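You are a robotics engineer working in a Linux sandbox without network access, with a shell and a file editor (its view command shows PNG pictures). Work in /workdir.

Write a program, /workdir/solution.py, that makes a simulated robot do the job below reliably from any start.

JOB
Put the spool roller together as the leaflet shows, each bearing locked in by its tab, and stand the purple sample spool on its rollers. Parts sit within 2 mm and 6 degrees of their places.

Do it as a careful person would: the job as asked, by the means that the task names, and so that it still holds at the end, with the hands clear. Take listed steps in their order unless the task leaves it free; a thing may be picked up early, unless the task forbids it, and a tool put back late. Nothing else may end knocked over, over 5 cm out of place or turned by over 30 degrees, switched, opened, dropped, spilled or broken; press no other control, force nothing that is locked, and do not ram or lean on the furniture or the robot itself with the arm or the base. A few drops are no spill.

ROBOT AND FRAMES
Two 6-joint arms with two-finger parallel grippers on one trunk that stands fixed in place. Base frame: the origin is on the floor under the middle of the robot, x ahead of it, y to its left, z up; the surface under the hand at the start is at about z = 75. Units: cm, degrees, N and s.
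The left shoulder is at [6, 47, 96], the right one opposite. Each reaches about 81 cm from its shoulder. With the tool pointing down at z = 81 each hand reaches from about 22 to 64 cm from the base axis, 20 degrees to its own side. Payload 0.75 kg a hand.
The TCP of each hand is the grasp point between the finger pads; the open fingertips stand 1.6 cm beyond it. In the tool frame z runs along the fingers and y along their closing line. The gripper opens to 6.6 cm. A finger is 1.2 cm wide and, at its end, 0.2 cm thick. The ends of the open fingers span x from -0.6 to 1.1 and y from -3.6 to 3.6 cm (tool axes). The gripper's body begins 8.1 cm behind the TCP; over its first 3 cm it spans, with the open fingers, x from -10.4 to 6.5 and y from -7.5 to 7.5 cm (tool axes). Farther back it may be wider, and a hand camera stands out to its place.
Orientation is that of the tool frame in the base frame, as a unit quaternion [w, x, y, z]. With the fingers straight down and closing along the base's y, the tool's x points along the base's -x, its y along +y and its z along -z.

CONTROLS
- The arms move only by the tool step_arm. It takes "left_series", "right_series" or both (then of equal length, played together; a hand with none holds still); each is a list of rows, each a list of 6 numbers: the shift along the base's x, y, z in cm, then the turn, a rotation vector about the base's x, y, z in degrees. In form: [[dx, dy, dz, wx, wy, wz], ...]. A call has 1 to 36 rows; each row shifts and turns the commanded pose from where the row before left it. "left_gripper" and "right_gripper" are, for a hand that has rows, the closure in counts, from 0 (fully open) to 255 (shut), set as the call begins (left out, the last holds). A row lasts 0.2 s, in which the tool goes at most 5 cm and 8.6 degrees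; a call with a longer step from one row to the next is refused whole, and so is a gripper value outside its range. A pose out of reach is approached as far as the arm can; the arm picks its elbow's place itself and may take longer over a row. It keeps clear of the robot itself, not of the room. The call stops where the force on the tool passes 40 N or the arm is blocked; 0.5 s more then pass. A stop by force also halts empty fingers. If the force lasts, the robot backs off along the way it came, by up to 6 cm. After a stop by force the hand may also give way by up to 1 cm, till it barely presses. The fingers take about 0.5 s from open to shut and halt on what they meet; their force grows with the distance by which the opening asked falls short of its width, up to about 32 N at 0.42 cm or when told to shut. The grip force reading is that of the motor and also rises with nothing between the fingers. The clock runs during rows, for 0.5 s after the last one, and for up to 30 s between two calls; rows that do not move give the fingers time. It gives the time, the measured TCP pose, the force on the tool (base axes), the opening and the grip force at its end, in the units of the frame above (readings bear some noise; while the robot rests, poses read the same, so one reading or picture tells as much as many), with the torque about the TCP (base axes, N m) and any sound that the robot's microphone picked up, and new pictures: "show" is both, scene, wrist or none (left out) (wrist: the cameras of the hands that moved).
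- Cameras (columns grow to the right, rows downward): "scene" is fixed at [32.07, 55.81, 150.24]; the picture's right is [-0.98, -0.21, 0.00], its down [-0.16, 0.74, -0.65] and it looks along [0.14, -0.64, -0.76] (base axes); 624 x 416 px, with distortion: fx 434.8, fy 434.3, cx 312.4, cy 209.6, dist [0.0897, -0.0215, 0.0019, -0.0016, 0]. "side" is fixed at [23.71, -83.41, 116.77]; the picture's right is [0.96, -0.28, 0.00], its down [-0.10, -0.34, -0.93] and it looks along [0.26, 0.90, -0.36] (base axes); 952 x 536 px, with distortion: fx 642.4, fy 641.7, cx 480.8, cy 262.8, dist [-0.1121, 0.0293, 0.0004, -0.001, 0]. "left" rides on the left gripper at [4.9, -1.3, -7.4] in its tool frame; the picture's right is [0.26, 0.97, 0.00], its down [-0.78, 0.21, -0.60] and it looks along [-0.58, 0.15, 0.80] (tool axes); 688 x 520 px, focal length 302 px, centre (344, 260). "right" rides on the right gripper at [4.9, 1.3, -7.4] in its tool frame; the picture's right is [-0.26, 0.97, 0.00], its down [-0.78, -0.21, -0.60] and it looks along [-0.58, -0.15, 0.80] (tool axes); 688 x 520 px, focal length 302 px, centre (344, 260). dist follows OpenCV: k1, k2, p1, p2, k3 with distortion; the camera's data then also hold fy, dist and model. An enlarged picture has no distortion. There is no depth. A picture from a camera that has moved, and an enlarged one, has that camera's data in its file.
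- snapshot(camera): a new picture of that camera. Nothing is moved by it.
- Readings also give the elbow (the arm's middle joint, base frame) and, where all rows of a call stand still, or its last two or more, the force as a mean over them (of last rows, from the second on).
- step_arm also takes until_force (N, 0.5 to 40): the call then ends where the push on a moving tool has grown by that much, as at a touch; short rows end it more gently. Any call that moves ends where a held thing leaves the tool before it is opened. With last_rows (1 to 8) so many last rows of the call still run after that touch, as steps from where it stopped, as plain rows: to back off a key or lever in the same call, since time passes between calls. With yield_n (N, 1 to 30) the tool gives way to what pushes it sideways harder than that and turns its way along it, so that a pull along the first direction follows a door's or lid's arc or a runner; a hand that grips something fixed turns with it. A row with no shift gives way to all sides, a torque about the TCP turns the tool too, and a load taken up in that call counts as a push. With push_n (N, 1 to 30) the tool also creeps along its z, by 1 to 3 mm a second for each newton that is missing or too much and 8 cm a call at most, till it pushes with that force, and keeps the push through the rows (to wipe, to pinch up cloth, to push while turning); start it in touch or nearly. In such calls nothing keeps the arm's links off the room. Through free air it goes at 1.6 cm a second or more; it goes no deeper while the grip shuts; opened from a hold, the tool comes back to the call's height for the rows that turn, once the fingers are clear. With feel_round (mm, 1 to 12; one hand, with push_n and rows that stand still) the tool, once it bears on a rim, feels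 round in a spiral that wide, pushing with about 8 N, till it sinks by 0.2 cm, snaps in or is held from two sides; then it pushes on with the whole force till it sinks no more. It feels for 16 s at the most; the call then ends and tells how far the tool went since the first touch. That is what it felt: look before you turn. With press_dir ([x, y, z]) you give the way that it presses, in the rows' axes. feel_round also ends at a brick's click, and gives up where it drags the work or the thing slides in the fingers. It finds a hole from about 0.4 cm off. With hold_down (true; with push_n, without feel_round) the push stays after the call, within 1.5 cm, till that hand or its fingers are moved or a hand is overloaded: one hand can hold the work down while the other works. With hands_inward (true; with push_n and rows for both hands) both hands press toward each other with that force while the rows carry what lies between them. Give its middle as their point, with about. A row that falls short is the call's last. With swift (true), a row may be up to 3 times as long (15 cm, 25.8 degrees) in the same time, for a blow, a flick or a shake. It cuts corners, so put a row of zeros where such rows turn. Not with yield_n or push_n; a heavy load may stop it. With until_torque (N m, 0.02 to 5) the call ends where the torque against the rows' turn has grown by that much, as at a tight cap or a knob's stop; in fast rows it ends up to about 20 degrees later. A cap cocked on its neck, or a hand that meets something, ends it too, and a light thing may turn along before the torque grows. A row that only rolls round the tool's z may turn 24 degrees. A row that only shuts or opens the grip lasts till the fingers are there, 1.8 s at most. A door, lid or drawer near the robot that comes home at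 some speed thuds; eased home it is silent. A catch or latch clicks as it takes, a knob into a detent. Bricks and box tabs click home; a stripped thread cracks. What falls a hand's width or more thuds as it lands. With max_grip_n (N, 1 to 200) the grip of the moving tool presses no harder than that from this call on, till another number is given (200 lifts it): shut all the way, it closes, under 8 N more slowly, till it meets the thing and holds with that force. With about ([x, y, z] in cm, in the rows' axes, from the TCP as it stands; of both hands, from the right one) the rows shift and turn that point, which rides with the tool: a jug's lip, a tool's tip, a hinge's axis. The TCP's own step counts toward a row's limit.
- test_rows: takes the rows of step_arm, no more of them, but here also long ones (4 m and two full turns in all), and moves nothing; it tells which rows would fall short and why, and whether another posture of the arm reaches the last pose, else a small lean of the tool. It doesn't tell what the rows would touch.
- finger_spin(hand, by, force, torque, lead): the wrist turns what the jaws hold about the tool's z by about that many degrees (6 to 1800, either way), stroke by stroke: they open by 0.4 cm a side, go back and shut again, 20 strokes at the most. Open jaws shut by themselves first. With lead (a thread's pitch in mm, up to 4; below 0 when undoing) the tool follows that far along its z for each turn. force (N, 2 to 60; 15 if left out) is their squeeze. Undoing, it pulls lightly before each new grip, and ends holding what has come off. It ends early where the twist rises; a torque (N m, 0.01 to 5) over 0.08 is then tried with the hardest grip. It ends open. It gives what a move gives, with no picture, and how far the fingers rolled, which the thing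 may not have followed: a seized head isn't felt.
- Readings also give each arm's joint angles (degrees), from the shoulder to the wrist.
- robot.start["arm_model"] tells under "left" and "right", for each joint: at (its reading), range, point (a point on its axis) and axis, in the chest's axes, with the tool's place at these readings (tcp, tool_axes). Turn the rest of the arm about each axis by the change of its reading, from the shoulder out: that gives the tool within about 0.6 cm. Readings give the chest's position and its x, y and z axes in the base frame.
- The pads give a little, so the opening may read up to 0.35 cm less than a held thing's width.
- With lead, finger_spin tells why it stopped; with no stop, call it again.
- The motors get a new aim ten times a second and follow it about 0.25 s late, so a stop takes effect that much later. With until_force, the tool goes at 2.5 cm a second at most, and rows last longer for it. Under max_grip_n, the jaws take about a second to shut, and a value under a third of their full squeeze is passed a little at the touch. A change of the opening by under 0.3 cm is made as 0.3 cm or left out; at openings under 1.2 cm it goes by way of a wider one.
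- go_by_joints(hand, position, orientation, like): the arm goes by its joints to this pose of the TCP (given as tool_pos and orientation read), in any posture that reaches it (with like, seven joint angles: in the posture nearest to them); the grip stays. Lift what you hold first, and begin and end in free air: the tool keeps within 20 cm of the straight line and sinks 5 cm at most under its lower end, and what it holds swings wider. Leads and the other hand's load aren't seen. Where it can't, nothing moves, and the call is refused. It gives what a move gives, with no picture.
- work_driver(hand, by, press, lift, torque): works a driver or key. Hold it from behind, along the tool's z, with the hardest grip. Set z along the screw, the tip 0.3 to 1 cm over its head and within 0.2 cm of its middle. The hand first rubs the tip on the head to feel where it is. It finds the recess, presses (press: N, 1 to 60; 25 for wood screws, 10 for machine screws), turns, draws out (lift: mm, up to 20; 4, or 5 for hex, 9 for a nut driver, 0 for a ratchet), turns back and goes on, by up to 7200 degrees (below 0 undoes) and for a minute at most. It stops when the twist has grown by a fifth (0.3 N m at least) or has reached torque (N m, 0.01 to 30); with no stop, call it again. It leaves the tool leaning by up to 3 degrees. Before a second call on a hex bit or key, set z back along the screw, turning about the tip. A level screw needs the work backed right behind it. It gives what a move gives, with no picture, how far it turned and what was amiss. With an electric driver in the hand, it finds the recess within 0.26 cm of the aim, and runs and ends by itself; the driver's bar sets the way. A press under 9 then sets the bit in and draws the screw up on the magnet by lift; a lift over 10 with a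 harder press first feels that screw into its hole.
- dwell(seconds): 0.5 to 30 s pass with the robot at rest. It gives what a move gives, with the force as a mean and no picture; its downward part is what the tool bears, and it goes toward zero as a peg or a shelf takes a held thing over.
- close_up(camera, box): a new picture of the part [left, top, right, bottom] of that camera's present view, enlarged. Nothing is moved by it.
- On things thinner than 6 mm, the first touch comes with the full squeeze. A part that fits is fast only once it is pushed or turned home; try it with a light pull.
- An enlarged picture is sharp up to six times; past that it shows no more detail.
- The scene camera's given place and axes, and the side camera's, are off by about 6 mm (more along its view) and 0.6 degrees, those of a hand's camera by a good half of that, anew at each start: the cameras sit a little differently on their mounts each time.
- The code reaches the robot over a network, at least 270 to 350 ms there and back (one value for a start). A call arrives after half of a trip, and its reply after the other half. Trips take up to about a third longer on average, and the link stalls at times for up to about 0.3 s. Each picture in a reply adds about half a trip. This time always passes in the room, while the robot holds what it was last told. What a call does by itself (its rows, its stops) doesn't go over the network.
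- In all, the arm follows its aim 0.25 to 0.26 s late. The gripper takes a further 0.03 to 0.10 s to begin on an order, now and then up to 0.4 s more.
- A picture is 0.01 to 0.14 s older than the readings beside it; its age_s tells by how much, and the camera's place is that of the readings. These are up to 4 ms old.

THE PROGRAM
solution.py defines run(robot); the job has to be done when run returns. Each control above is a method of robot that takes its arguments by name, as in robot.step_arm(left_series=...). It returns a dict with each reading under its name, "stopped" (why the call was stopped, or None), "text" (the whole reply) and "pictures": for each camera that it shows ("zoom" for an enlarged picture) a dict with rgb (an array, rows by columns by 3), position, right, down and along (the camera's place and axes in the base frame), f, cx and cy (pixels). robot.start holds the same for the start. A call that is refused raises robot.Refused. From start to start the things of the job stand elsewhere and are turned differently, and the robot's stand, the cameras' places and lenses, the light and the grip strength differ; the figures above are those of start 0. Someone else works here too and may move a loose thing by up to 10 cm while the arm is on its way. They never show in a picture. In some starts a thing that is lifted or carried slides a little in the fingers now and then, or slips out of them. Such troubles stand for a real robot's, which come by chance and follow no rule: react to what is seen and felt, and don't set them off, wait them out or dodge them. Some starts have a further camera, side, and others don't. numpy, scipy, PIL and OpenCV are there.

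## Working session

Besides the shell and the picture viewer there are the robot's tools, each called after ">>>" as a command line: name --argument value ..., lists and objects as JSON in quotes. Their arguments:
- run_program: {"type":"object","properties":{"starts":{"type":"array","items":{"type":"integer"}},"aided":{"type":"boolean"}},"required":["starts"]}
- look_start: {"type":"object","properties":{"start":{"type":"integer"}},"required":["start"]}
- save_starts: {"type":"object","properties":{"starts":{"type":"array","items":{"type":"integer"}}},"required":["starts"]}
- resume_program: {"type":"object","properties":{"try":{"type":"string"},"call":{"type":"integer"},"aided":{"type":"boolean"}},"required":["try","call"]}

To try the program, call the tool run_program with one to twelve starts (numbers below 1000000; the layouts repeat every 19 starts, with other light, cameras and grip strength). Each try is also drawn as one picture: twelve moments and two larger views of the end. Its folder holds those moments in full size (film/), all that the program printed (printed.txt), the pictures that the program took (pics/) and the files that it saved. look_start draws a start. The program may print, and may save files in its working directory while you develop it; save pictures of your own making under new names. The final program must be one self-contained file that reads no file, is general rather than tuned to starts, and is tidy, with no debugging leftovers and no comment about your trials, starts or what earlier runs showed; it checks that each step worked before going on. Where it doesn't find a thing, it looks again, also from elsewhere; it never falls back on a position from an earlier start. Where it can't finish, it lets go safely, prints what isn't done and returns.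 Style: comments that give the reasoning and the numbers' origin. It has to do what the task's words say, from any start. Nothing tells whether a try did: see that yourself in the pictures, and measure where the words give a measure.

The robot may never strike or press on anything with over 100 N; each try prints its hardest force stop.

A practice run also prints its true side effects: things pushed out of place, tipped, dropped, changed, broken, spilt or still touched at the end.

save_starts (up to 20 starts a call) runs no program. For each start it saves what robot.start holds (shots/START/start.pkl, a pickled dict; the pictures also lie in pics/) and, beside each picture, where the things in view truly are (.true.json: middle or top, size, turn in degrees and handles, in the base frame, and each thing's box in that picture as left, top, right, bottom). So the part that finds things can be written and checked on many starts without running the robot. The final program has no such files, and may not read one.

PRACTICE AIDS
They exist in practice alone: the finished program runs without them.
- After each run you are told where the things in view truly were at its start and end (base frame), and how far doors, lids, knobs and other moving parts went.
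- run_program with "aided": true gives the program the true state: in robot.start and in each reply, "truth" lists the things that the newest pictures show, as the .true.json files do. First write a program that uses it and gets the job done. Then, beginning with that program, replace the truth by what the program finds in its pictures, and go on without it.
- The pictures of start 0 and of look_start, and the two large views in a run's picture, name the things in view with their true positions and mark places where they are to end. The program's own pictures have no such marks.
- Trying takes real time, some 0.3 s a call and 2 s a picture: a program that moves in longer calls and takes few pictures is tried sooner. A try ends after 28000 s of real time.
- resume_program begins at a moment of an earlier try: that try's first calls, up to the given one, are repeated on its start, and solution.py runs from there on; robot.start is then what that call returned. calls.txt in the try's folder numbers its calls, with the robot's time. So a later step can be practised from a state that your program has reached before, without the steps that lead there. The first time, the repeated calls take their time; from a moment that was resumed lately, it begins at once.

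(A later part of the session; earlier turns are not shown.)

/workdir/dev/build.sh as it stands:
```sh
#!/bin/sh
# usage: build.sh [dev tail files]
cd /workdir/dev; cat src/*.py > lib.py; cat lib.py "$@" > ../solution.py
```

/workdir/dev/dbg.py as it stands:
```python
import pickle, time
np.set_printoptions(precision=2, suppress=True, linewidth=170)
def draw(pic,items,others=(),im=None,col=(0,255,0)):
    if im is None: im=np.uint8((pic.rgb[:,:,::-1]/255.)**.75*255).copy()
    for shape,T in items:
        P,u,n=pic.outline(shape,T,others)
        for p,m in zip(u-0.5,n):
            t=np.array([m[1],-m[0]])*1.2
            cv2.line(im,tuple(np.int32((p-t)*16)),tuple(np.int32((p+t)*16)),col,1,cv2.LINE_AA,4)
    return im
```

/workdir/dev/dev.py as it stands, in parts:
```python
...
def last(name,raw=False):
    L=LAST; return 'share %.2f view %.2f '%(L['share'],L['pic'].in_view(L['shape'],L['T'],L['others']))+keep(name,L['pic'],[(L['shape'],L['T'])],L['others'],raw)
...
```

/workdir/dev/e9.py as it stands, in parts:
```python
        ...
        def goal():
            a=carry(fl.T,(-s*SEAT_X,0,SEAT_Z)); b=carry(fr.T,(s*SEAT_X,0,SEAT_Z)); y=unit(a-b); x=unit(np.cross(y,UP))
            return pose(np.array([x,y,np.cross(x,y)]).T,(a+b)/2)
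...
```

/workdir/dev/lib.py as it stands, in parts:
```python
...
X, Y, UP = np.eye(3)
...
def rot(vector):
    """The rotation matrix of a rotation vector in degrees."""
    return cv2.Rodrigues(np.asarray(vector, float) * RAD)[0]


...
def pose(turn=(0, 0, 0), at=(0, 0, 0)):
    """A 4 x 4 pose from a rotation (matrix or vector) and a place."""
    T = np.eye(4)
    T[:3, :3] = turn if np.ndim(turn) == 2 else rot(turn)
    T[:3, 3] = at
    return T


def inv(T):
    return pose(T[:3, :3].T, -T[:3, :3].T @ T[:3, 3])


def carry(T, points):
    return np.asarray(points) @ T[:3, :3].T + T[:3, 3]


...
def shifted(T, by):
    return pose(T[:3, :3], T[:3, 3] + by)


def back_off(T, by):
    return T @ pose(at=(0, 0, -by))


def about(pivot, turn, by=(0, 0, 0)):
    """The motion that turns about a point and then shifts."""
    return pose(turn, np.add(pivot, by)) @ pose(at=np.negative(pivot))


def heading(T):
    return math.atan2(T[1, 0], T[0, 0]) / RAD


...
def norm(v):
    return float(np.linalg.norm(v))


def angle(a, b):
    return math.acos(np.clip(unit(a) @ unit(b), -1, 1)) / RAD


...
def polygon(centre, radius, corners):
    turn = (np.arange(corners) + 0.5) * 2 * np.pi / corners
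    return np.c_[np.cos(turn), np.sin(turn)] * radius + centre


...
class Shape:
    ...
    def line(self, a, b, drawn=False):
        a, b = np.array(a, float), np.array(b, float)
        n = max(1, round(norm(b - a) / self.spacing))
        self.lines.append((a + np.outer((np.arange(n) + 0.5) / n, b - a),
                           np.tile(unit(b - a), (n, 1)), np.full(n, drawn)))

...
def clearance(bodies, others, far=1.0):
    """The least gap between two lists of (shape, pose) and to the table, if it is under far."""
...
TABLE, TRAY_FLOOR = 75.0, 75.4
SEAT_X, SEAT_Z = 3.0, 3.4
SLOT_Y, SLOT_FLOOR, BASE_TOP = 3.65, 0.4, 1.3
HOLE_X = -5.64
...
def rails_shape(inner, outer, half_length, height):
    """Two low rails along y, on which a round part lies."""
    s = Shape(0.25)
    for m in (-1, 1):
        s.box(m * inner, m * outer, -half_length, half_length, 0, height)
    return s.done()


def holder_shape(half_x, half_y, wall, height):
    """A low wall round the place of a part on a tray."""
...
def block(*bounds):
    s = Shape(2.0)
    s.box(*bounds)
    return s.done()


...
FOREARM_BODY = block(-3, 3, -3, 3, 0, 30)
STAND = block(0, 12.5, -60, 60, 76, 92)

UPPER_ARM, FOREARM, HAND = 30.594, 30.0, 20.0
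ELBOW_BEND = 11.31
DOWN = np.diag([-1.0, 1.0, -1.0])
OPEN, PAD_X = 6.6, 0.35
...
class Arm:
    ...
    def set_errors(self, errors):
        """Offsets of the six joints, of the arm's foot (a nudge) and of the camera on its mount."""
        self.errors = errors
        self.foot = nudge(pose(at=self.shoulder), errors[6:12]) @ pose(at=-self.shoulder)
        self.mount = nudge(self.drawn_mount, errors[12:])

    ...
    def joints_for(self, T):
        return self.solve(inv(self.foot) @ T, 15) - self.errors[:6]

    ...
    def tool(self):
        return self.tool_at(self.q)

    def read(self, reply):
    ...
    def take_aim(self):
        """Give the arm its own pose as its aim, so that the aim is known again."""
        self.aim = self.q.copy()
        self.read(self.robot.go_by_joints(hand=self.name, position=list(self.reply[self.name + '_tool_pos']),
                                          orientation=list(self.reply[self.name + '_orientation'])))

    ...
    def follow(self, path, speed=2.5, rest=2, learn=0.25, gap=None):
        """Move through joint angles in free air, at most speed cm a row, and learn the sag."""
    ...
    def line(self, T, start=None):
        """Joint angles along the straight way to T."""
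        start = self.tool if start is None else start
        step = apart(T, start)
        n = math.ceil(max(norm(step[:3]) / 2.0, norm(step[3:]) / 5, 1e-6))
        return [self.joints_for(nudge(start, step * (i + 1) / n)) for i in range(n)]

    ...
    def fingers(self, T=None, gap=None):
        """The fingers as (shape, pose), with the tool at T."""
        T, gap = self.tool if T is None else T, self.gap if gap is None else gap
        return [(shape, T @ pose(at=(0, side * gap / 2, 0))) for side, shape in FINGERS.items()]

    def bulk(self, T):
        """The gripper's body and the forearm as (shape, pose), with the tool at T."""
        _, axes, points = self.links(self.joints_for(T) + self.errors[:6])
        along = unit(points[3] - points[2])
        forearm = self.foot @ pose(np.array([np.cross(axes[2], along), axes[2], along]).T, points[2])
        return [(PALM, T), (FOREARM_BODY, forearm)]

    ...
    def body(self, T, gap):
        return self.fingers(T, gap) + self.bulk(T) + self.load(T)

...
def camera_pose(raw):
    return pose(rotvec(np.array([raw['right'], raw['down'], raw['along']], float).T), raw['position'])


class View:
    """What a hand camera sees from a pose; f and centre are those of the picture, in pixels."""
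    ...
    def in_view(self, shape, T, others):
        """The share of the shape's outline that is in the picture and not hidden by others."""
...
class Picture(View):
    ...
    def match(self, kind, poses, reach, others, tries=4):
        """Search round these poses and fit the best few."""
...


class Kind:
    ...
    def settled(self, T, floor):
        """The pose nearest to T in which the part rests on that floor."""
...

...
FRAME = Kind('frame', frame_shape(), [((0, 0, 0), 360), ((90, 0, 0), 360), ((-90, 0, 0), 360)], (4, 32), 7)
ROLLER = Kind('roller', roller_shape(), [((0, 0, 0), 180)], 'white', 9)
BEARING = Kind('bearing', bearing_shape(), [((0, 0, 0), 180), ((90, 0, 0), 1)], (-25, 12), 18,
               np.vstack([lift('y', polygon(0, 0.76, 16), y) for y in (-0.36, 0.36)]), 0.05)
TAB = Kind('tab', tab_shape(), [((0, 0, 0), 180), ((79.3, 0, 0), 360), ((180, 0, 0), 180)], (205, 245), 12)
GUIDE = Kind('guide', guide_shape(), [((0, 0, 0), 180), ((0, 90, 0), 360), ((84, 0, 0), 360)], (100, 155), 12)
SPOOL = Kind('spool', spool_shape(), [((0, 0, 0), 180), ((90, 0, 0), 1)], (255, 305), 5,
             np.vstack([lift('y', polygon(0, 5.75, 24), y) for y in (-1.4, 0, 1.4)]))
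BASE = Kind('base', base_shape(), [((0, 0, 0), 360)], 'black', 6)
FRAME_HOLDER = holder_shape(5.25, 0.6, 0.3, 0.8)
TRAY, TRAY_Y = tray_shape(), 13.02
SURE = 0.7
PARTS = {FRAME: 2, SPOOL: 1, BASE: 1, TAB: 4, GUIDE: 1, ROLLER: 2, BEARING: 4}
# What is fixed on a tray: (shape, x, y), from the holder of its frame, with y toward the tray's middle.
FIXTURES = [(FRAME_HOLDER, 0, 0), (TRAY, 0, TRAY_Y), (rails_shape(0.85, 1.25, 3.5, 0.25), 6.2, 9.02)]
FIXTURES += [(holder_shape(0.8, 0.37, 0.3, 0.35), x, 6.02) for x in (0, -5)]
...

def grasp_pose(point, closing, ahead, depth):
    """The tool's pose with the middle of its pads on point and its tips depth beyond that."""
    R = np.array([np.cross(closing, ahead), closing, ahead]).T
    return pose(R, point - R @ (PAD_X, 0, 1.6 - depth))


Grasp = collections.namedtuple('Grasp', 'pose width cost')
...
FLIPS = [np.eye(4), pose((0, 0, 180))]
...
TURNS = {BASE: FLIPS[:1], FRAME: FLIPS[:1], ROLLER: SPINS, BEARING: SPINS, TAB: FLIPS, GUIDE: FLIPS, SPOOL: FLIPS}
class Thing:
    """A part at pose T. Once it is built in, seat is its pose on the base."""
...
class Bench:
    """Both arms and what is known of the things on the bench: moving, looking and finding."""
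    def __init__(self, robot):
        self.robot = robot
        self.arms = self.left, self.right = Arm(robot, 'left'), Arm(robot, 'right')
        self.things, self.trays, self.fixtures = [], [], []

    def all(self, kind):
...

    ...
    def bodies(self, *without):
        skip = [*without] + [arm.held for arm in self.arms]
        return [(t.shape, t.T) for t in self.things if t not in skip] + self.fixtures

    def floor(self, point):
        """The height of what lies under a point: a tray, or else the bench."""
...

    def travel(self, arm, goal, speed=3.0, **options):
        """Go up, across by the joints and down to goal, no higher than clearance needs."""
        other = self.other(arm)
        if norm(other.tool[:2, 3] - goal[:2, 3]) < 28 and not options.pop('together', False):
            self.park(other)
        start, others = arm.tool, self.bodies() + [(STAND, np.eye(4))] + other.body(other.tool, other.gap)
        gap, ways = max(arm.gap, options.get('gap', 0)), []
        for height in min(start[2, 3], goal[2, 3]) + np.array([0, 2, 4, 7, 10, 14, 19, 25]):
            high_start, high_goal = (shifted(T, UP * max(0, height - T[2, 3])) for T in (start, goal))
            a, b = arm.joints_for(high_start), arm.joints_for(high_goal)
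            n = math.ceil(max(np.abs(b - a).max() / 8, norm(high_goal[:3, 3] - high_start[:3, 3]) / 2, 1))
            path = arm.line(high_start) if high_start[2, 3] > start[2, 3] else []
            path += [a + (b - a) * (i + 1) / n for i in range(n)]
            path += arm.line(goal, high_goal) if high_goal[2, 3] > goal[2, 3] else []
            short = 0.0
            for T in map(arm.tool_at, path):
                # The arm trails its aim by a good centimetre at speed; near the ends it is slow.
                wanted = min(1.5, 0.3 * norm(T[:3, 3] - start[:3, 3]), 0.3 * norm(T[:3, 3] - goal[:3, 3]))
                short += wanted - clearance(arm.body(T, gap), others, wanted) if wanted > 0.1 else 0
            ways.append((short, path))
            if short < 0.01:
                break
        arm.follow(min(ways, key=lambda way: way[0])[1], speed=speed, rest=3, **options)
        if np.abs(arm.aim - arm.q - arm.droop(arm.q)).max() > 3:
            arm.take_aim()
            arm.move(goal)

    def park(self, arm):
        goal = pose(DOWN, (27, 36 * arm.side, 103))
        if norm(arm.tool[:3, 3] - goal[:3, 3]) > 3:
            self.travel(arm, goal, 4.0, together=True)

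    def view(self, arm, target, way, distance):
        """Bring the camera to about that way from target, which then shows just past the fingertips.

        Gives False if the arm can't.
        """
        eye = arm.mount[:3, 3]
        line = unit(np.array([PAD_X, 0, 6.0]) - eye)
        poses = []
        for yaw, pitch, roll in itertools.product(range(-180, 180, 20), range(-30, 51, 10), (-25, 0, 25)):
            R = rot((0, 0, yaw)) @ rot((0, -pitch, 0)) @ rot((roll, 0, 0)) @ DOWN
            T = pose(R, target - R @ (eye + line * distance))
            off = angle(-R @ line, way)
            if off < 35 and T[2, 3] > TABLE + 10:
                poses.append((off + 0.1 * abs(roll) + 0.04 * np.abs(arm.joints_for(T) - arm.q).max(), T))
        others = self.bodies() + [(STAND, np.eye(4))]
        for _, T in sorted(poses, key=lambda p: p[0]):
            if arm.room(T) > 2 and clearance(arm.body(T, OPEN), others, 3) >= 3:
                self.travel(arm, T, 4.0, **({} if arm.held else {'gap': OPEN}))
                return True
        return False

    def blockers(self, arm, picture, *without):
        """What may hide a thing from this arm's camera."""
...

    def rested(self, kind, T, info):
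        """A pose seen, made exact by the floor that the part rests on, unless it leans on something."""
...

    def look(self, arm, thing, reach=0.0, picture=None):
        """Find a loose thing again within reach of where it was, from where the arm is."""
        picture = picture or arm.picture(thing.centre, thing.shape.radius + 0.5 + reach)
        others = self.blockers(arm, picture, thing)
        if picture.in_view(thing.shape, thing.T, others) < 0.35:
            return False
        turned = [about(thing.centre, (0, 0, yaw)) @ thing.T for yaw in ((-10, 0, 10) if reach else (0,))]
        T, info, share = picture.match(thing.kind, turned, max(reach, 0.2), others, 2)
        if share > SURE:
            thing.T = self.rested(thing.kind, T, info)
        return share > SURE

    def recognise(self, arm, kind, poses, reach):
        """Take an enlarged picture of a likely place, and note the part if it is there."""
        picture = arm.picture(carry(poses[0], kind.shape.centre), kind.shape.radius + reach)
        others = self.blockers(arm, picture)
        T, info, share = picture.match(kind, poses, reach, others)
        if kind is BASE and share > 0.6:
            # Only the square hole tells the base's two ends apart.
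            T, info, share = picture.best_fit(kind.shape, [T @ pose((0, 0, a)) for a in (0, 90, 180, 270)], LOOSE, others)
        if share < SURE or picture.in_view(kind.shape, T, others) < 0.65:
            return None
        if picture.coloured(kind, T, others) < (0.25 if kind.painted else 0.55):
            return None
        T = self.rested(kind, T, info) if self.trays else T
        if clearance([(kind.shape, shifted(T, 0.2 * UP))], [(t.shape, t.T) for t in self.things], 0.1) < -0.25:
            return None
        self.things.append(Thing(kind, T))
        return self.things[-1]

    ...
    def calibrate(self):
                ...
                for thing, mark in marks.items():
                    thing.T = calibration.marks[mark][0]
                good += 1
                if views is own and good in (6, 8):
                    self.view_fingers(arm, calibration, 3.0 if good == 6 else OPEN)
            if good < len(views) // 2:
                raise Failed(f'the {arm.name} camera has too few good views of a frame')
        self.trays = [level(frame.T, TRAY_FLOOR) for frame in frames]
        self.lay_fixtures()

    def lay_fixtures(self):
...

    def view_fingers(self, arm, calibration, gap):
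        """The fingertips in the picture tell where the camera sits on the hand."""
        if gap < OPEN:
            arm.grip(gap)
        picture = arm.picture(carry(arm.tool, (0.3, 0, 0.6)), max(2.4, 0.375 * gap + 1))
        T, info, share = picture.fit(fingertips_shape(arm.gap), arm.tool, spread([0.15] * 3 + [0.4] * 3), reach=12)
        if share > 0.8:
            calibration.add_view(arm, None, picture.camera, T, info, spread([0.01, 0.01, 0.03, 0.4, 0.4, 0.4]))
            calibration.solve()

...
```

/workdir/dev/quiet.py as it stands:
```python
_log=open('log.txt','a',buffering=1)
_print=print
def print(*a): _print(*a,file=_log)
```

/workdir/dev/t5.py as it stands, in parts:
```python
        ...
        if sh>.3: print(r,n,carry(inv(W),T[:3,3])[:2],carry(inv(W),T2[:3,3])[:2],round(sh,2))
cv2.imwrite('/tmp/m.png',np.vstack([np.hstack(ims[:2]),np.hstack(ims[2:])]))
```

```bash
cd /workdir/dev; python3 - <<'E'
s=open('src/50_kinds.py').read()
a=s.index('Grasp = '); b=s.index('FLIPS = ')
s=s[:a]+'''Grasp = collections.namedtuple('Grasp', 'pose width gap cost')


def fan(point, closing, width, depth, leans, cost=0.0, slacks=(0.9, 0.5)):
    """Grasps on one pair of faces that lean about the closing line, the camera on either side."""
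    return [Grasp(grasp_pose(np.array(point), m * closing, rot(closing * lean) @ -UP, depth), width, width + slack, cost + 1.5 * i)
            for lean in leans for m in (1, -1) for i, slack in enumerate(slacks)]


GRASPS = {
    BASE: fan((0, 0, 1.0), Y, 6.06, 0.3, (0, -15, 15), 0, [0.54]) + fan((0, 0, 1.15), Y, 6.06, 0.25, (-30, 30, -42, 42), 0, [0.54]),
    FRAME: fan((0, 0, 4.4), Y, 1.13, 0.55, [0], 0, [1.2]) + fan((0, 0, 4.75), Y, 1.13, 0.45, (-12, 12), 0.5, [1.2])
    + [g for x in (-1.45, 1.45) for g in fan((x, 0.31, 4.5), Y, 1.76, 0.6, (-35, -20, 20, 35), 1.5, [1.2])]
    + [g for x in (-4.3, 4.3) for g in fan((x, 0, 4.7), X, 1.78, 0.35, (-45, 45), 6, [0.4])],
    ROLLER: fan((0, 0, 0), X, 1.8, 0.45, (0, 12, 24, 36)),
    BEARING: fan((0, 0.4, 0), X, 2.2, 0.35, (-25, -17, -33)) + fan((0, 0.35, 0), X, 2.2, 0.3, (-45, -55), 1),
    TAB: fan((0, 0, 3.1), X, 2.2, 0.35, (0, 15)) + fan((0, 0, 3.25), X, 2.2, 0.25, (30, 40, 50, 60))
    + fan((0, 0, 3.35), X, 2.2, 0.25, (75, 90, 105, 120)) + fan((0, 0, 3.0), Y, 1.2, 0.4, (0, 15, 30), 0.3),
    GUIDE: fan((0, 0, 3.75), X, 1.0, 0.6, (0, 15, 30, 45)) + fan((0, 0, 3.6), Y, 2.0, 0.35, (0, 15, 30, 45), 1),
    SPOOL: fan((0, 0, 5.4), Y, 5.0, 0.9, (0, 15, 30, 42), 0, [1.6]),
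}
'''+s[b:]
open('src/50_kinds.py','w').write(s)

s=open('src/70_cell.py').read()
s=s.replace('''    def travel(self, arm, goal, speed=3.0, **options):
        """Go up, across by the joints and down to goal, no higher than clearance needs."""
        other = self.other(arm)
        if norm(other.tool[:2, 3] - goal[:2, 3]) < 28 and not options.pop('together', False):
            self.park(other)
        start, others = arm.tool, self.bodies() + [(STAND, np.eye(4))] + other.body(other.tool, other.gap)
        gap, ways = max(arm.gap, options.get('gap', 0)), []
''','''    def travel(self, arm, goal, alone=True):
        """Go up, across by the joints and down to goal, no higher than clearance needs; an empty hand opens."""
        other = self.other(arm)
        if alone and norm(other.tool[:2, 3] - goal[:2, 3]) < 45:
            self.park(other)
        start, others = arm.tool, self.bodies() + other.body(other.tool, other.gap)
        gap, ways = arm.gap if arm.held else OPEN, []
''')
s=s.replace("arm.follow(min(ways, key=lambda way: way[0])[1], speed=speed, rest=3, **options)",
 "arm.follow(min(ways, key=lambda way: way[0])[1], 3.0 if arm.held else 4.0, rest=3, gap=None if arm.held else OPEN)")
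s=s.replace("self.travel(arm, goal, 4.0, together=True)","self.travel(arm, goal, alone=False)")
s=s.replace("self.travel(arm, T, 4.0, **({} if arm.held else {'gap': OPEN}))","self.travel(arm, T)")
s=s.replace("others = self.bodies() + [(STAND, np.eye(4))]","others = self.bodies()")
s=s.replace("self.things, self.trays, self.fixtures = [], [], []","self.things, self.trays, self.walls = [], [], [(STAND, np.eye(4))]")
s=s.replace('''        return [(t.shape, t.T) for t in self.things if t not in skip] + self.fixtures
''','''        fixtures = [(shape, tray @ T) for tray, members in zip(self.trays, FIXTURES) for shape, T in members]
        return [(t.shape, t.T) for t in self.things if t not in skip] + fixtures + self.walls
''')
a=s.index("        self.lay_fixtures()"); b=s.index("    def view_fingers(")
s=s[:a]+'''        self.walls.append((CLUTTER, pose(at=(max(tray[0, 3] for tray in self.trays), 0, 0))))

'''+s[b:]
a=s.index("    def look(self"); b=s.index("    def recognise(")
s=s[:a]+'''    def look(self, arm, thing, reach):
        """Find a loose thing again within reach of where it was, from where the arm is."""
        kind = thing.kind
        picture = arm.picture(thing.centre, kind.shape.radius + 0.3 + reach)
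        others = self.blockers(arm, picture, thing)
        guesses = [about(thing.centre, (0, 0, yaw)) @ T for yaw in (0, -10, 10)
                   for T in (thing.T, kind.settled(thing.T, self.floor(thing.centre)))]
        T, info, share = picture.match(kind, guesses, reach, others)
        if share < SURE or picture.in_view(kind.shape, T, others) < 0.25:
            return False
        thing.T = self.rested(kind, T, info)
        return True

    def vantage(self, arm, T, shape, U, *without):
        """T, or a pose beside it, from which the camera sees enough of a shape at U past fingers and load."""
        others, gap, seen = self.bodies(), arm.gap if arm.held else OPEN, []
        for by in [(0, 0, 0)] + [(*p, r / 3) for r in (3, 6, 9) for p in polygon(0, r, 8)]:
            V = shifted(T, by)
            if not seen or (arm.room(V) > 0 and clearance(arm.body(V, gap), others, 0.7) >= 0.7):
                hiding = arm.fingers(V, gap) + arm.load(V) + self.bodies(*without)
                seen.append((View(V @ arm.mount).in_view(shape, U, hiding), V))
                if seen[-1][0] > 0.4:
                    break
        return max(seen, key=lambda s: s[0])[1]

'''+s[b:]
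open('src/70_cell.py','w').write(s)

s=open('src/50_kinds.py').read()
a=s.index("FIXTURES = [("); b=s.index("def grasp_pose")
s=s[:a]+'''ON_BOTH = [(FRAME_HOLDER, 0, 0), (TRAY, 0, TRAY_Y), (rails_shape(0.85, 1.25, 3.5, 0.25), 6.2, 9.02),
           *[(holder_shape(0.8, 0.37, 0.3, 0.35), x, 6.02) for x in (0, -5)],
           *[(holder_shape(1.53, 0.18, 0.3, 0.8), x, 10.82) for x in (0, -5.5)]]
FIXTURES = [[(shape, pose(at=(x * side, y, 0))) for shape, x, y in ON_BOTH + [own]]
            for side, own in ((1, (holder_shape(0.57, 0.68, 0.28, 0.67), 0, 21.02)),
                              (-1, (rails_shape(2.35, 2.85, 3.0, 0.5), 0, 21.82)))]


'''+s[b:]
open('src/50_kinds.py','w').write(s)
open('src/20_shapes.py','a').write('')
s=open('src/20_shapes.py').read()
s=s.replace("STAND = block(0, 12.5, -60, 60, 76, 92)\n","STAND = block(0, 12.5, -60, 60, 76, 92)\nCLUTTER = block(20, 24, -60, 60, TABLE, 100)\n\n\n")
open('src/20_shapes.py','w').write(s)
E
cat > src/80_plan.py <<'E'
HOVER = 7.0


def strain(arm, T):
    """How awkward a tool pose is: by its lean, the camera's slant and the room that the joints have left."""
    lean = angle(T[:3, 2], -UP)
    room = min(arm.room(T), arm.room(shifted(T, 4 * UP))) if lean < 62 else -1
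    if room < 0:
        return math.inf
    slant = angle(T[:3, :3] @ ((PAD_X, 0, 2) - arm.mount[:3, 3]), -UP)
    return (lean / 30) ** 2 + max(0, slant - 50) / 15 + 0.3 * max(0, 10 - room)


def crowding(arm, T, gap, others):
    """A cost for how near the hand comes to other things at T, and where it hovers behind that."""
    cost, back = 0.0, back_off(T, HOVER)
    for bodies, least, wanted in ((arm.fingers(T, gap), 0.04, 0.35), (arm.bulk(T), 0.3, 1.3),
                                  (arm.fingers(back, OPEN) + arm.bulk(back), 0.3, 1.0)):
        room = clearance(bodies, others, wanted)
        if room < least:
            return math.inf
        cost += 3 * ((wanted - room) / (wanted - least)) ** 2
    return cost


def stances(arm, kind, poses, grasp):
    """(strain, index, turn) for each way in which the arm can have this grasp on a part at one of the poses."""
    found = [(strain(arm, T @ turn @ grasp.pose), i, turn) for i, T in enumerate(poses) for turn in TURNS[kind]
             if (T[2, :3] @ turn[:3, :3] @ grasp.pose[:3, 2]) < -0.45]
    return sorted((f for f in found if f[0] < math.inf), key=lambda f: f[0])


def best_stance(arm, found, poses, grasp, others, limit=math.inf):
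    """The cheapest of the stances found, with crowding; others(index) gives the obstacles."""
    best = (limit, None, None)
    for cost, i, turn in found:
        if cost >= best[0]:
            break
        cost += crowding(arm, poses[i] @ turn @ grasp.pose, grasp.gap, others(i))
        if cost < best[0]:
            best = (cost, i, turn)
    return best


Plan = collections.namedtuple('Plan', 'cost arm thing grasp')


def plans(bench, things, goals, limit=math.inf):
    """Ways to take one of the things so that it can be put at one of the goals, each cheaper than the last."""
    kind, poses, options = things[0].kind, [thing.T for thing in things], []
    for arm, grasp in itertools.product(bench.arms, GRASPS[kind]):
        picks = stances(arm, kind, poses, grasp)
        puts = picks and stances(arm, kind, goals, grasp)
        if puts:
            options.append((grasp.cost + picks[0][0] + puts[0][0], arm, grasp, picks, puts))
    for least, arm, grasp, picks, puts in sorted(options, key=lambda option: option[0]):
        if least >= limit:
            break
        pick, i, turn = best_stance(arm, picks, poses, grasp, lambda i: bench.bodies(things[i]), limit - grasp.cost - puts[0][0])
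        if i is not None:
            put, k, _ = best_stance(arm, puts, goals, grasp, lambda _: bench.bodies(things[i]), limit - grasp.cost - pick)
            if k is not None:
                limit = grasp.cost + pick + put
                yield Plan(limit, arm, things[i], grasp._replace(pose=turn @ grasp.pose))


def best_plan(bench, things, goals, limit=math.inf):
    return min(plans(bench, things, goals, limit), default=None, key=lambda plan: plan.cost)


class Place:
    """Where a part belongs, in the base's axes; its anchors are the places of the parts that hold it."""

    def __init__(self, kind, T, anchors):
        self.kind, self.T, self.anchors, self.thing = kind, T, anchors, None


CRADLE_Y, BEARING_Y, TAB_Y, TAB_Z = 1.45, 0.2, 0.75, 2.8


def leaflet(base):
    """The places of all parts, in the leaflet's order and in the groups that are built together."""
    frames = [Place(FRAME, flip @ pose(at=(0, SLOT_Y, SLOT_FLOOR)), [base]) for flip in FLIPS]
    rollers = [Place(ROLLER, pose(at=(x, 0, SLOT_FLOOR + SEAT_Z)), frames) for x in (-SEAT_X, SEAT_X)]
    bearings = [[Place(BEARING, frame.T @ pose(at=(m * x, CRADLE_Y, SEAT_Z)), [frame]) for frame, m in zip(frames, (1, -1))]
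                for x in (-SEAT_X, SEAT_X)]
    tabs = [Place(TAB, frame.T @ pose(at=(x, TAB_Y, TAB_Z)), [frame]) for frame in frames for x in (-SEAT_X, SEAT_X)]
    guide = Place(GUIDE, pose(at=(HOLE_X, 0, SLOT_FLOOR)), [base])
    spool = Place(SPOOL, pose(at=(0, 0, SLOT_FLOOR + SEAT_Z + math.sqrt((6.6 + 0.9) ** 2 - SEAT_X ** 2))), frames + rollers)
    return [frames, rollers, *bearings, tabs, [guide], [spool]]


E
cat > off.py <<'E'
# offline planner check on the survey checkpoints
import sys,pickle,glob,time; sys.path.insert(0,'/workdir/dev')
from lib import *
np.set_printoptions(precision=1,suppress=True,linewidth=170)
KINDS={k.name:k for k in PARTS}
START=pickle.load(open('/workdir/shots/0/start.pkl','rb'))
class R: start=START
def load(path,cls=Bench):
    d=pickle.load(open(path,'rb')); b=cls(R())
    b.things=[Thing(KINDS[k],T) for k,T,c in d['things']]; b.trays=d['trays']
    b.walls.append((CLUTTER, pose(at=(max(tray[0, 3] for tray in b.trays), 0, 0))))
    for a,s in zip(b.arms,d['arms']): a.drawn_mount=s['drawn']; a.set_errors(s['errors']); a.q=s['q']
    return b
CPS={int(p.split('start')[1].split('/')[0])%19:p for p in sorted(glob.glob('/workdir/runs/01[67]*/cp_survey.pkl'))}
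def rehearse(b,T):
    base=b.all(BASE)[0]; base.T=T; out=[]
    for st in leaflet(Place(BASE,np.eye(4),[])):
        for _ in st:
            free=[p for p in st if not p.thing]; kind=st[0].kind; loose=[t for t in b.all(kind) if t.seat is None]
            goals=[T@p.T for p in free]; pl=best_plan(b,loose,goals)
            if pl is None:
                th,p=loose[0],free[0]; out.append(kind.name[:2]+':NONE')
            else:
                th=pl.thing; c,i,turn=best_stance(pl.arm,stances(pl.arm,kind,goals,pl.grasp),goals,pl.grasp,lambda _:b.bodies(th)); p=free[i] if i is not None else free[0]
                out.append('%s%s%.1f(%d/%d)'%(kind.name[:2],pl.arm.name[0].upper(),pl.cost,angle((th.T@pl.grasp.pose)[:3,2],-UP),angle((goals[i]@turn@pl.grasp.pose)[:3,2],-UP) if i is not None else -1))
            p.thing=th; th.seat=p.T; th.T=T@p.T
    return ' '.join(out)
if __name__=='__main__':
  for l in map(int,sys.argv[1:]) if sys.argv[1:] else sorted(CPS):
    b=load(CPS[l]); t=time.time(); base=b.all(BASE)[0]
    mid=(b.trays[0][:3,3]+b.trays[1][:3,3])/2; x=min(t[0,3] for t in b.trays)-3.4
    goals=[pose((0,0,h),(max(x,34),mid[1]-np.clip(mid[1],-1.5,1.5),TABLE)) for h in (0,180)]
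    pl=best_plan(b,[base],goals); print(l,'base',base.T[:2,3],round(heading(base.T)),'->',goals[0][:2,3],pl and (pl.arm.name,round(pl.cost,1),round(angle(pl.grasp.pose[:3,2],-UP))))
    T=min(goals,key=lambda g:angle(g[:3,0],base.T[:3,0]))
    print('   ',rehearse(b,T),'%.0fs'%(time.time()-t),flush=True)
E
./build.sh; python3 off.py
```

```text
0 base [53.3 -4.4] 11 -> [43.7 -2.6] ('right', 2.0, 30)
    frR0.0(0/0) frL0.8(11/12) roL0.3(12/12) roR0.5(16/12) beL2.8(14/17) beR3.2(18/17) beL2.9(15/17) beR2.9(17/17) taL0.0(1/0) taL0.5(14/15) ta:NONE ta:NONE guL0.5(14/15) spR0.5(15/15) 4s
1 base [54.6  7. ] 169 -> [41.3  4.9] ('left', np.float64(1.6), 15)
    frL0.0(0/0) fr:NONE roL0.0(0/0) roR0.4(11/12) beL2.9(15/17) beR2.9(17/17) beL2.9(16/17) beR3.0(17/17) taR0.0(0/0) taL0.0(2/0) taL0.0(2/0) ta:NONE guL0.5(14/15) spR6.0(30/30) 3s
2 base [62.8 -7.5] 16 -> [46.1 -6.1] ('right', np.float64(4.8), 30)
    frR0.0(0/0) frL2.9(20/20) roR0.0(0/0) roL4.1(24/26) beL2.9(16/17) beR2.9(17/17) beR3.5(17/17) beL4.8(25/25) taR0.0(1/0) taL0.4(13/15) taL2.0(29/30) ta:NONE guL1.7(14/15) spR0.5(15/15) 3s
3 base [35.9 -4.4] 1 -> [34.  -3.5] ('right', 0.0, 0)
    frL0.0(0/0) frR0.0(0/0) roL0.0(0/0) roR0.0(0/0) beL2.9(16/17) beR2.9(17/17) beL2.9(16/17) beR3.0(18/17) taL0.0(0/0) taL0.0(2/0) taR0.0(2/0) ta:NONE guL0.0(0/0) spR0.0(0/0) 3s
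4 base [45.1 -7.1] 171 -> [42.5 -7.6] ('right', 0.0, 0)
    frR0.0(0/0) frL2.7(20/20) roR0.8(12/0) roL1.0(12/26) beR2.9(17/17) beL3.6(16/17) beL2.9(17/17) beR3.2(20/17) taL0.5(14/15) taL2.0(29/30) taR7.6(29/50) ta:NONE gu:NONE spR0.0(0/0) 3s
6 base [52.5 -3.9] -92 -> [42.9 -3.3] ('right', np.float64(3.2), 30)
    frR0.0(0/0) frL0.8(11/12) roR0.0(0/0) roL1.2(12/16) beL2.8(14/17) beR2.9(17/17) beL2.9(15/17) be:NONE taL0.0(0/0) taR0.0(3/0) taL0.5(15/15) ta:NONE gu:NONE spR0.5(15/15) 3s
7 base [49.7 -4.7] 162 -> [47.9 -2.9] ('right', np.float64(2.2), 15)
    frR0.6(0/0) frL2.4(19/20) roR0.2(0/12) roL3.0(24/26) beR2.9(17/17) beL4.4(21/25) beL2.9(17/17) beR3.2(20/17) taR0.0(0/0) taL0.4(11/15) taL2.0(29/30) ta:NONE gu:NONE spR4.4(30/30) 3s
8 base [43.  -0.6] -3 -> [34.  0.] ('right', 0.6, 15)
    frL0.0(0/0) frR0.0(0/0) roR0.0(0/0) roL0.0(0/0) beL2.9(16/17) beR3.0(19/17) beL2.9(16/17) beR3.4(21/17) taL0.0(2/0) taL0.0(2/0) taR0.0(2/0) ta:NONE guL0.0(0/0) spR0.1(0/0) 3s
11 base [55.8  5.8] -73 -> [42.1  4. ] ('left', np.float64(3.3), 30)
    frL0.0(0/0) frR0.8(11/12) roL0.0(0/0) roR1.6(12/26) beL2.9(15/17) beR2.9(16/17) beL2.9(16/17) beR4.1(18/17) taL0.0(1/0) taL0.0(2/0) taR0.0(2/0) taR4.6(28/50) guL0.0(1/0) spR4.3(30/30) 3s
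12 base [ 36.3 -10.7] -10 -> [34.  -8.5] ('right', 0.0, 0)
    frR0.0(0/0) frR0.0(0/0) roR0.0(0/0) roL0.5(11/16) beL2.9(16/17) beR2.9(16/17) beL2.9(16/17) be:NONE taL0.0(0/0) taL0.5(14/15) taR4.1(28/50) taR5.0(38/40) guL0.5(14/15) spR0.0(0/0) 3s
13 base [50.8 -0.1] -5 -> [43.7  0. ] ('left', np.float64(3.3), 30)
    frL0.0(0/0) frR0.0(0/0) roL0.2(0/12) roR0.7(16/16) beR2.9(16/17) beL2.9(16/17) beR2.9(16/17) beL2.9(16/17) taR0.0(1/0) taL0.0(1/0) taL0.5(13/15) ta:NONE guL0.0(1/0) spR4.4(30/30) 3s
14 base [ 47.7 -10.7] 3 -> [42.8 -7.1] ('right', 0.0, 0)
    frR0.0(0/0) fr:NONE roR0.0(0/0) roL2.8(24/26) beL2.9(15/17) beR3.0(19/17) beR3.0(19/17) beL3.6(18/17) taR0.0(0/0) taL2.0(29/30) taL3.2(29/30) ta:NONE guL0.7(14/15) spR0.0(0/0) 3s
15 base [43.1 -9.6] 1 -> [34.  -8.1] ('right', 0.0, 0)
    frR0.0(0/0) frR0.8(12/12) roR0.0(0/0) roL0.5(11/16) beL2.9(15/17) beR2.9(16/17) beL2.9(16/17) beR2.9(17/17) taL0.0(0/0) taR0.0(0/0) taL1.8(26/30) ta:NONE guL0.5(14/15) spR0.0(0/0) 3s
16 base [56.6 -4.4] 4 -> [44.7 -3.6] ('right', np.float64(3.7), 30)
    frR0.0(0/0) frL1.8(11/12) roR0.0(0/0) roL1.9(23/26) beL2.9(16/17) beR2.9(17/17) beR2.9(17/17) beL2.9(17/17) taR0.0(2/0) taL0.4(10/15) taL1.9(14/15) taR4.3(28/50) guL0.5(14/15) spR0.5(15/15) 3s
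```

```bash
cd /workdir/dev; cat > e14.py <<'E'
def run(robot):
    b=Bench(robot); out=[]
    for a in b.arms: a.take_aim()
    b.park(b.left); arm=b.right
    for name,R,gap in (('a',DOWN,6.6),('b',rot((0,0,90))@DOWN,6.6),('c',rot((0,0,90))@DOWN,2.5),('d',DOWN,2.5),('e',rot((0,0,45))@DOWN,2.5)):
        T=pose(R,(38,-30,104)); arm.follow([arm.joints_for(T)],4,rest=3,gap=gap)
        for cam in ('side','scene'):
            raw=robot.snapshot(camera=cam)['pictures'][cam]; C=camera_pose(raw)
            p=carry(inv(C),carry(arm.tool,(0,0,-9))); u=p[:2]/p[2]*raw['f']+[raw['cx'],raw['cy']]; h=15*raw['f']/p[2]; H,W=raw['rgb'].shape[:2]
            box=[int(max(0,u[0]-h)),int(max(0,u[1]-h)),int(min(W,u[0]+h)),int(min(H,u[1]+h))]
            try: z=robot.close_up(camera=cam,box=box)['pictures']['zoom']
            except Exception as e: print(e); continue
            out.append((name,cam,z,arm.read_pose.copy(),arm.gap))
    pickle.dump(out,open('hand.pkl','wb'))
E
./build.sh dbg.py quiet.py e14.py
```

```text
(no output)
```

>>> run_program --starts '[0]'

```text
start 0: the program ran to its end; ended at 32 s after 28 calls; force stops 0; side effects: none; picture: runs/018_start0/film.png
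truly, at the start (base frame, cm): roller base middle [52.6, -4.0, 75.7], turned -78.0 degrees; side frame middle [47.2, 10.9, 77.9], turned 91.0 degrees; roller middle [53.2, 19.4, 76.7], turned -89.0 degrees; small bearing middle [42.0, 16.1, 76.5], turned -89.0 degrees; locking tab middle [41.4, 20.9, 77.2], turned -89.0 degrees; small bearing middle [47.0, 16.3, 76.5], turned -89.0 degrees; locking tab middle [46.9, 21.1, 77.2], turned -89.0 degrees; side frame middle [46.5, -18.5, 77.9], turned -93.0 degrees; roller middle [53.3, -31.1, 76.7], turned -123.0 degrees; small bearing middle [42.8, -22.0, 76.5], turned -51.0 degrees; locking tab middle [42.3, -33.4, 75.9], turned 32.0 degrees; small bearing middle [46.3, -23.8, 76.5], turned -93.0 degrees; locking tab middle [46.4, -33.1, 75.9], turned -10.0 degrees; filament guide middle [46.7, 31.3, 77.7], turned -89.0 degrees; sample spool middle [45.5, -39.6, 82.0], turned -93.0 degrees; spool tray middle [45.9, -30.8, 75.6], turned -93.0 degrees
truly, at the end (base frame, cm): roller base middle [52.6, -4.0, 75.7], turned -78.0 degrees; side frame middle [47.2, 10.9, 77.9], turned 91.0 degrees; roller middle [53.2, 19.4, 76.7], turned -89.0 degrees; small bearing middle [42.0, 16.1, 76.5], turned -89.0 degrees; locking tab middle [41.4, 20.9, 77.2], turned -89.0 degrees; small bearing middle [47.0, 16.3, 76.5], turned -89.0 degrees; locking tab middle [46.9, 21.1, 77.2], turned -89.0 degrees; side frame middle [46.5, -18.5, 77.9], turned -93.0 degrees; roller middle [53.3, -31.1, 76.7], turned -123.0 degrees; small bearing middle [42.8, -22.0, 76.5], turned -51.0 degrees; locking tab middle [42.3, -33.4, 75.9], turned 32.0 degrees; small bearing middle [46.3, -23.8, 76.5], turned -93.0 degrees; locking tab middle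 [46.4, -33.1, 75.9], turned -10.0 degrees; filament guide middle [46.7, 31.3, 77.7], turned -89.0 degrees; sample spool middle [45.5, -39.6, 82.0], turned -93.0 degrees; spool tray middle [45.9, -30.8, 75.6], turned -93.0 degrees
```

```bash
cd /workdir/dev; cat > /tmp/hand.py <<'E'
import sys; sys.path.insert(0,'/workdir/dev')
from lib import *
import pickle
d=pickle.load(open('/workdir/runs/018_start0/hand.pkl','rb')); ims=[]
for name,cam,z,T,gap in d:
    if cam!='side' or name=='e': continue
    C=camera_pose(z); eye=carry(inv(T),C[:3,3]); ax=int(np.argmax(np.abs(eye[:2]))); o=1-ax
    # resample on the tool's plane that faces the camera
    s=20; u,v=np.meshgrid(np.arange(-13,13,1/s),np.arange(-22,3,1/s)); P=np.zeros(u.shape+(3,)); P[...,o]=u; P[...,2]=v
    p=carry(inv(C)@T,P); px=(p[...,:2]/p[...,2:]*z['f']+[z['cx'],z['cy']]).astype(np.float32)
    im=cv2.remap(np.uint8((z['rgb'][:,:,::-1]/255)**.55*255),px,None,cv2.INTER_CUBIC)
    for k in range(-12,13,2): cv2.line(im,((k+13)*s,0),((k+13)*s,500),(0,200,0),1); cv2.putText(im,str(k),((k+13)*s+2,495),0,.4,(0,0,255),1)
    for k in range(-22,3,2): cv2.line(im,(0,(k+22)*s),(520,(k+22)*s),(0,200,0),1); cv2.putText(im,str(k),(0,(k+22)*s-2),0,.4,(0,0,255),1)
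    cv2.putText(im,'%s gap %.1f horiz %s eye %s'%(name,gap,'xy'[o],eye.round()),(30,15),0,.55,(0,255,255),2); ims.append(im)
cv2.imwrite('/tmp/m.png',np.vstack([np.hstack(ims[:2]),np.hstack(ims[2:4])]))
E
python3 /tmp/hand.py
```

```text
(no output)
```

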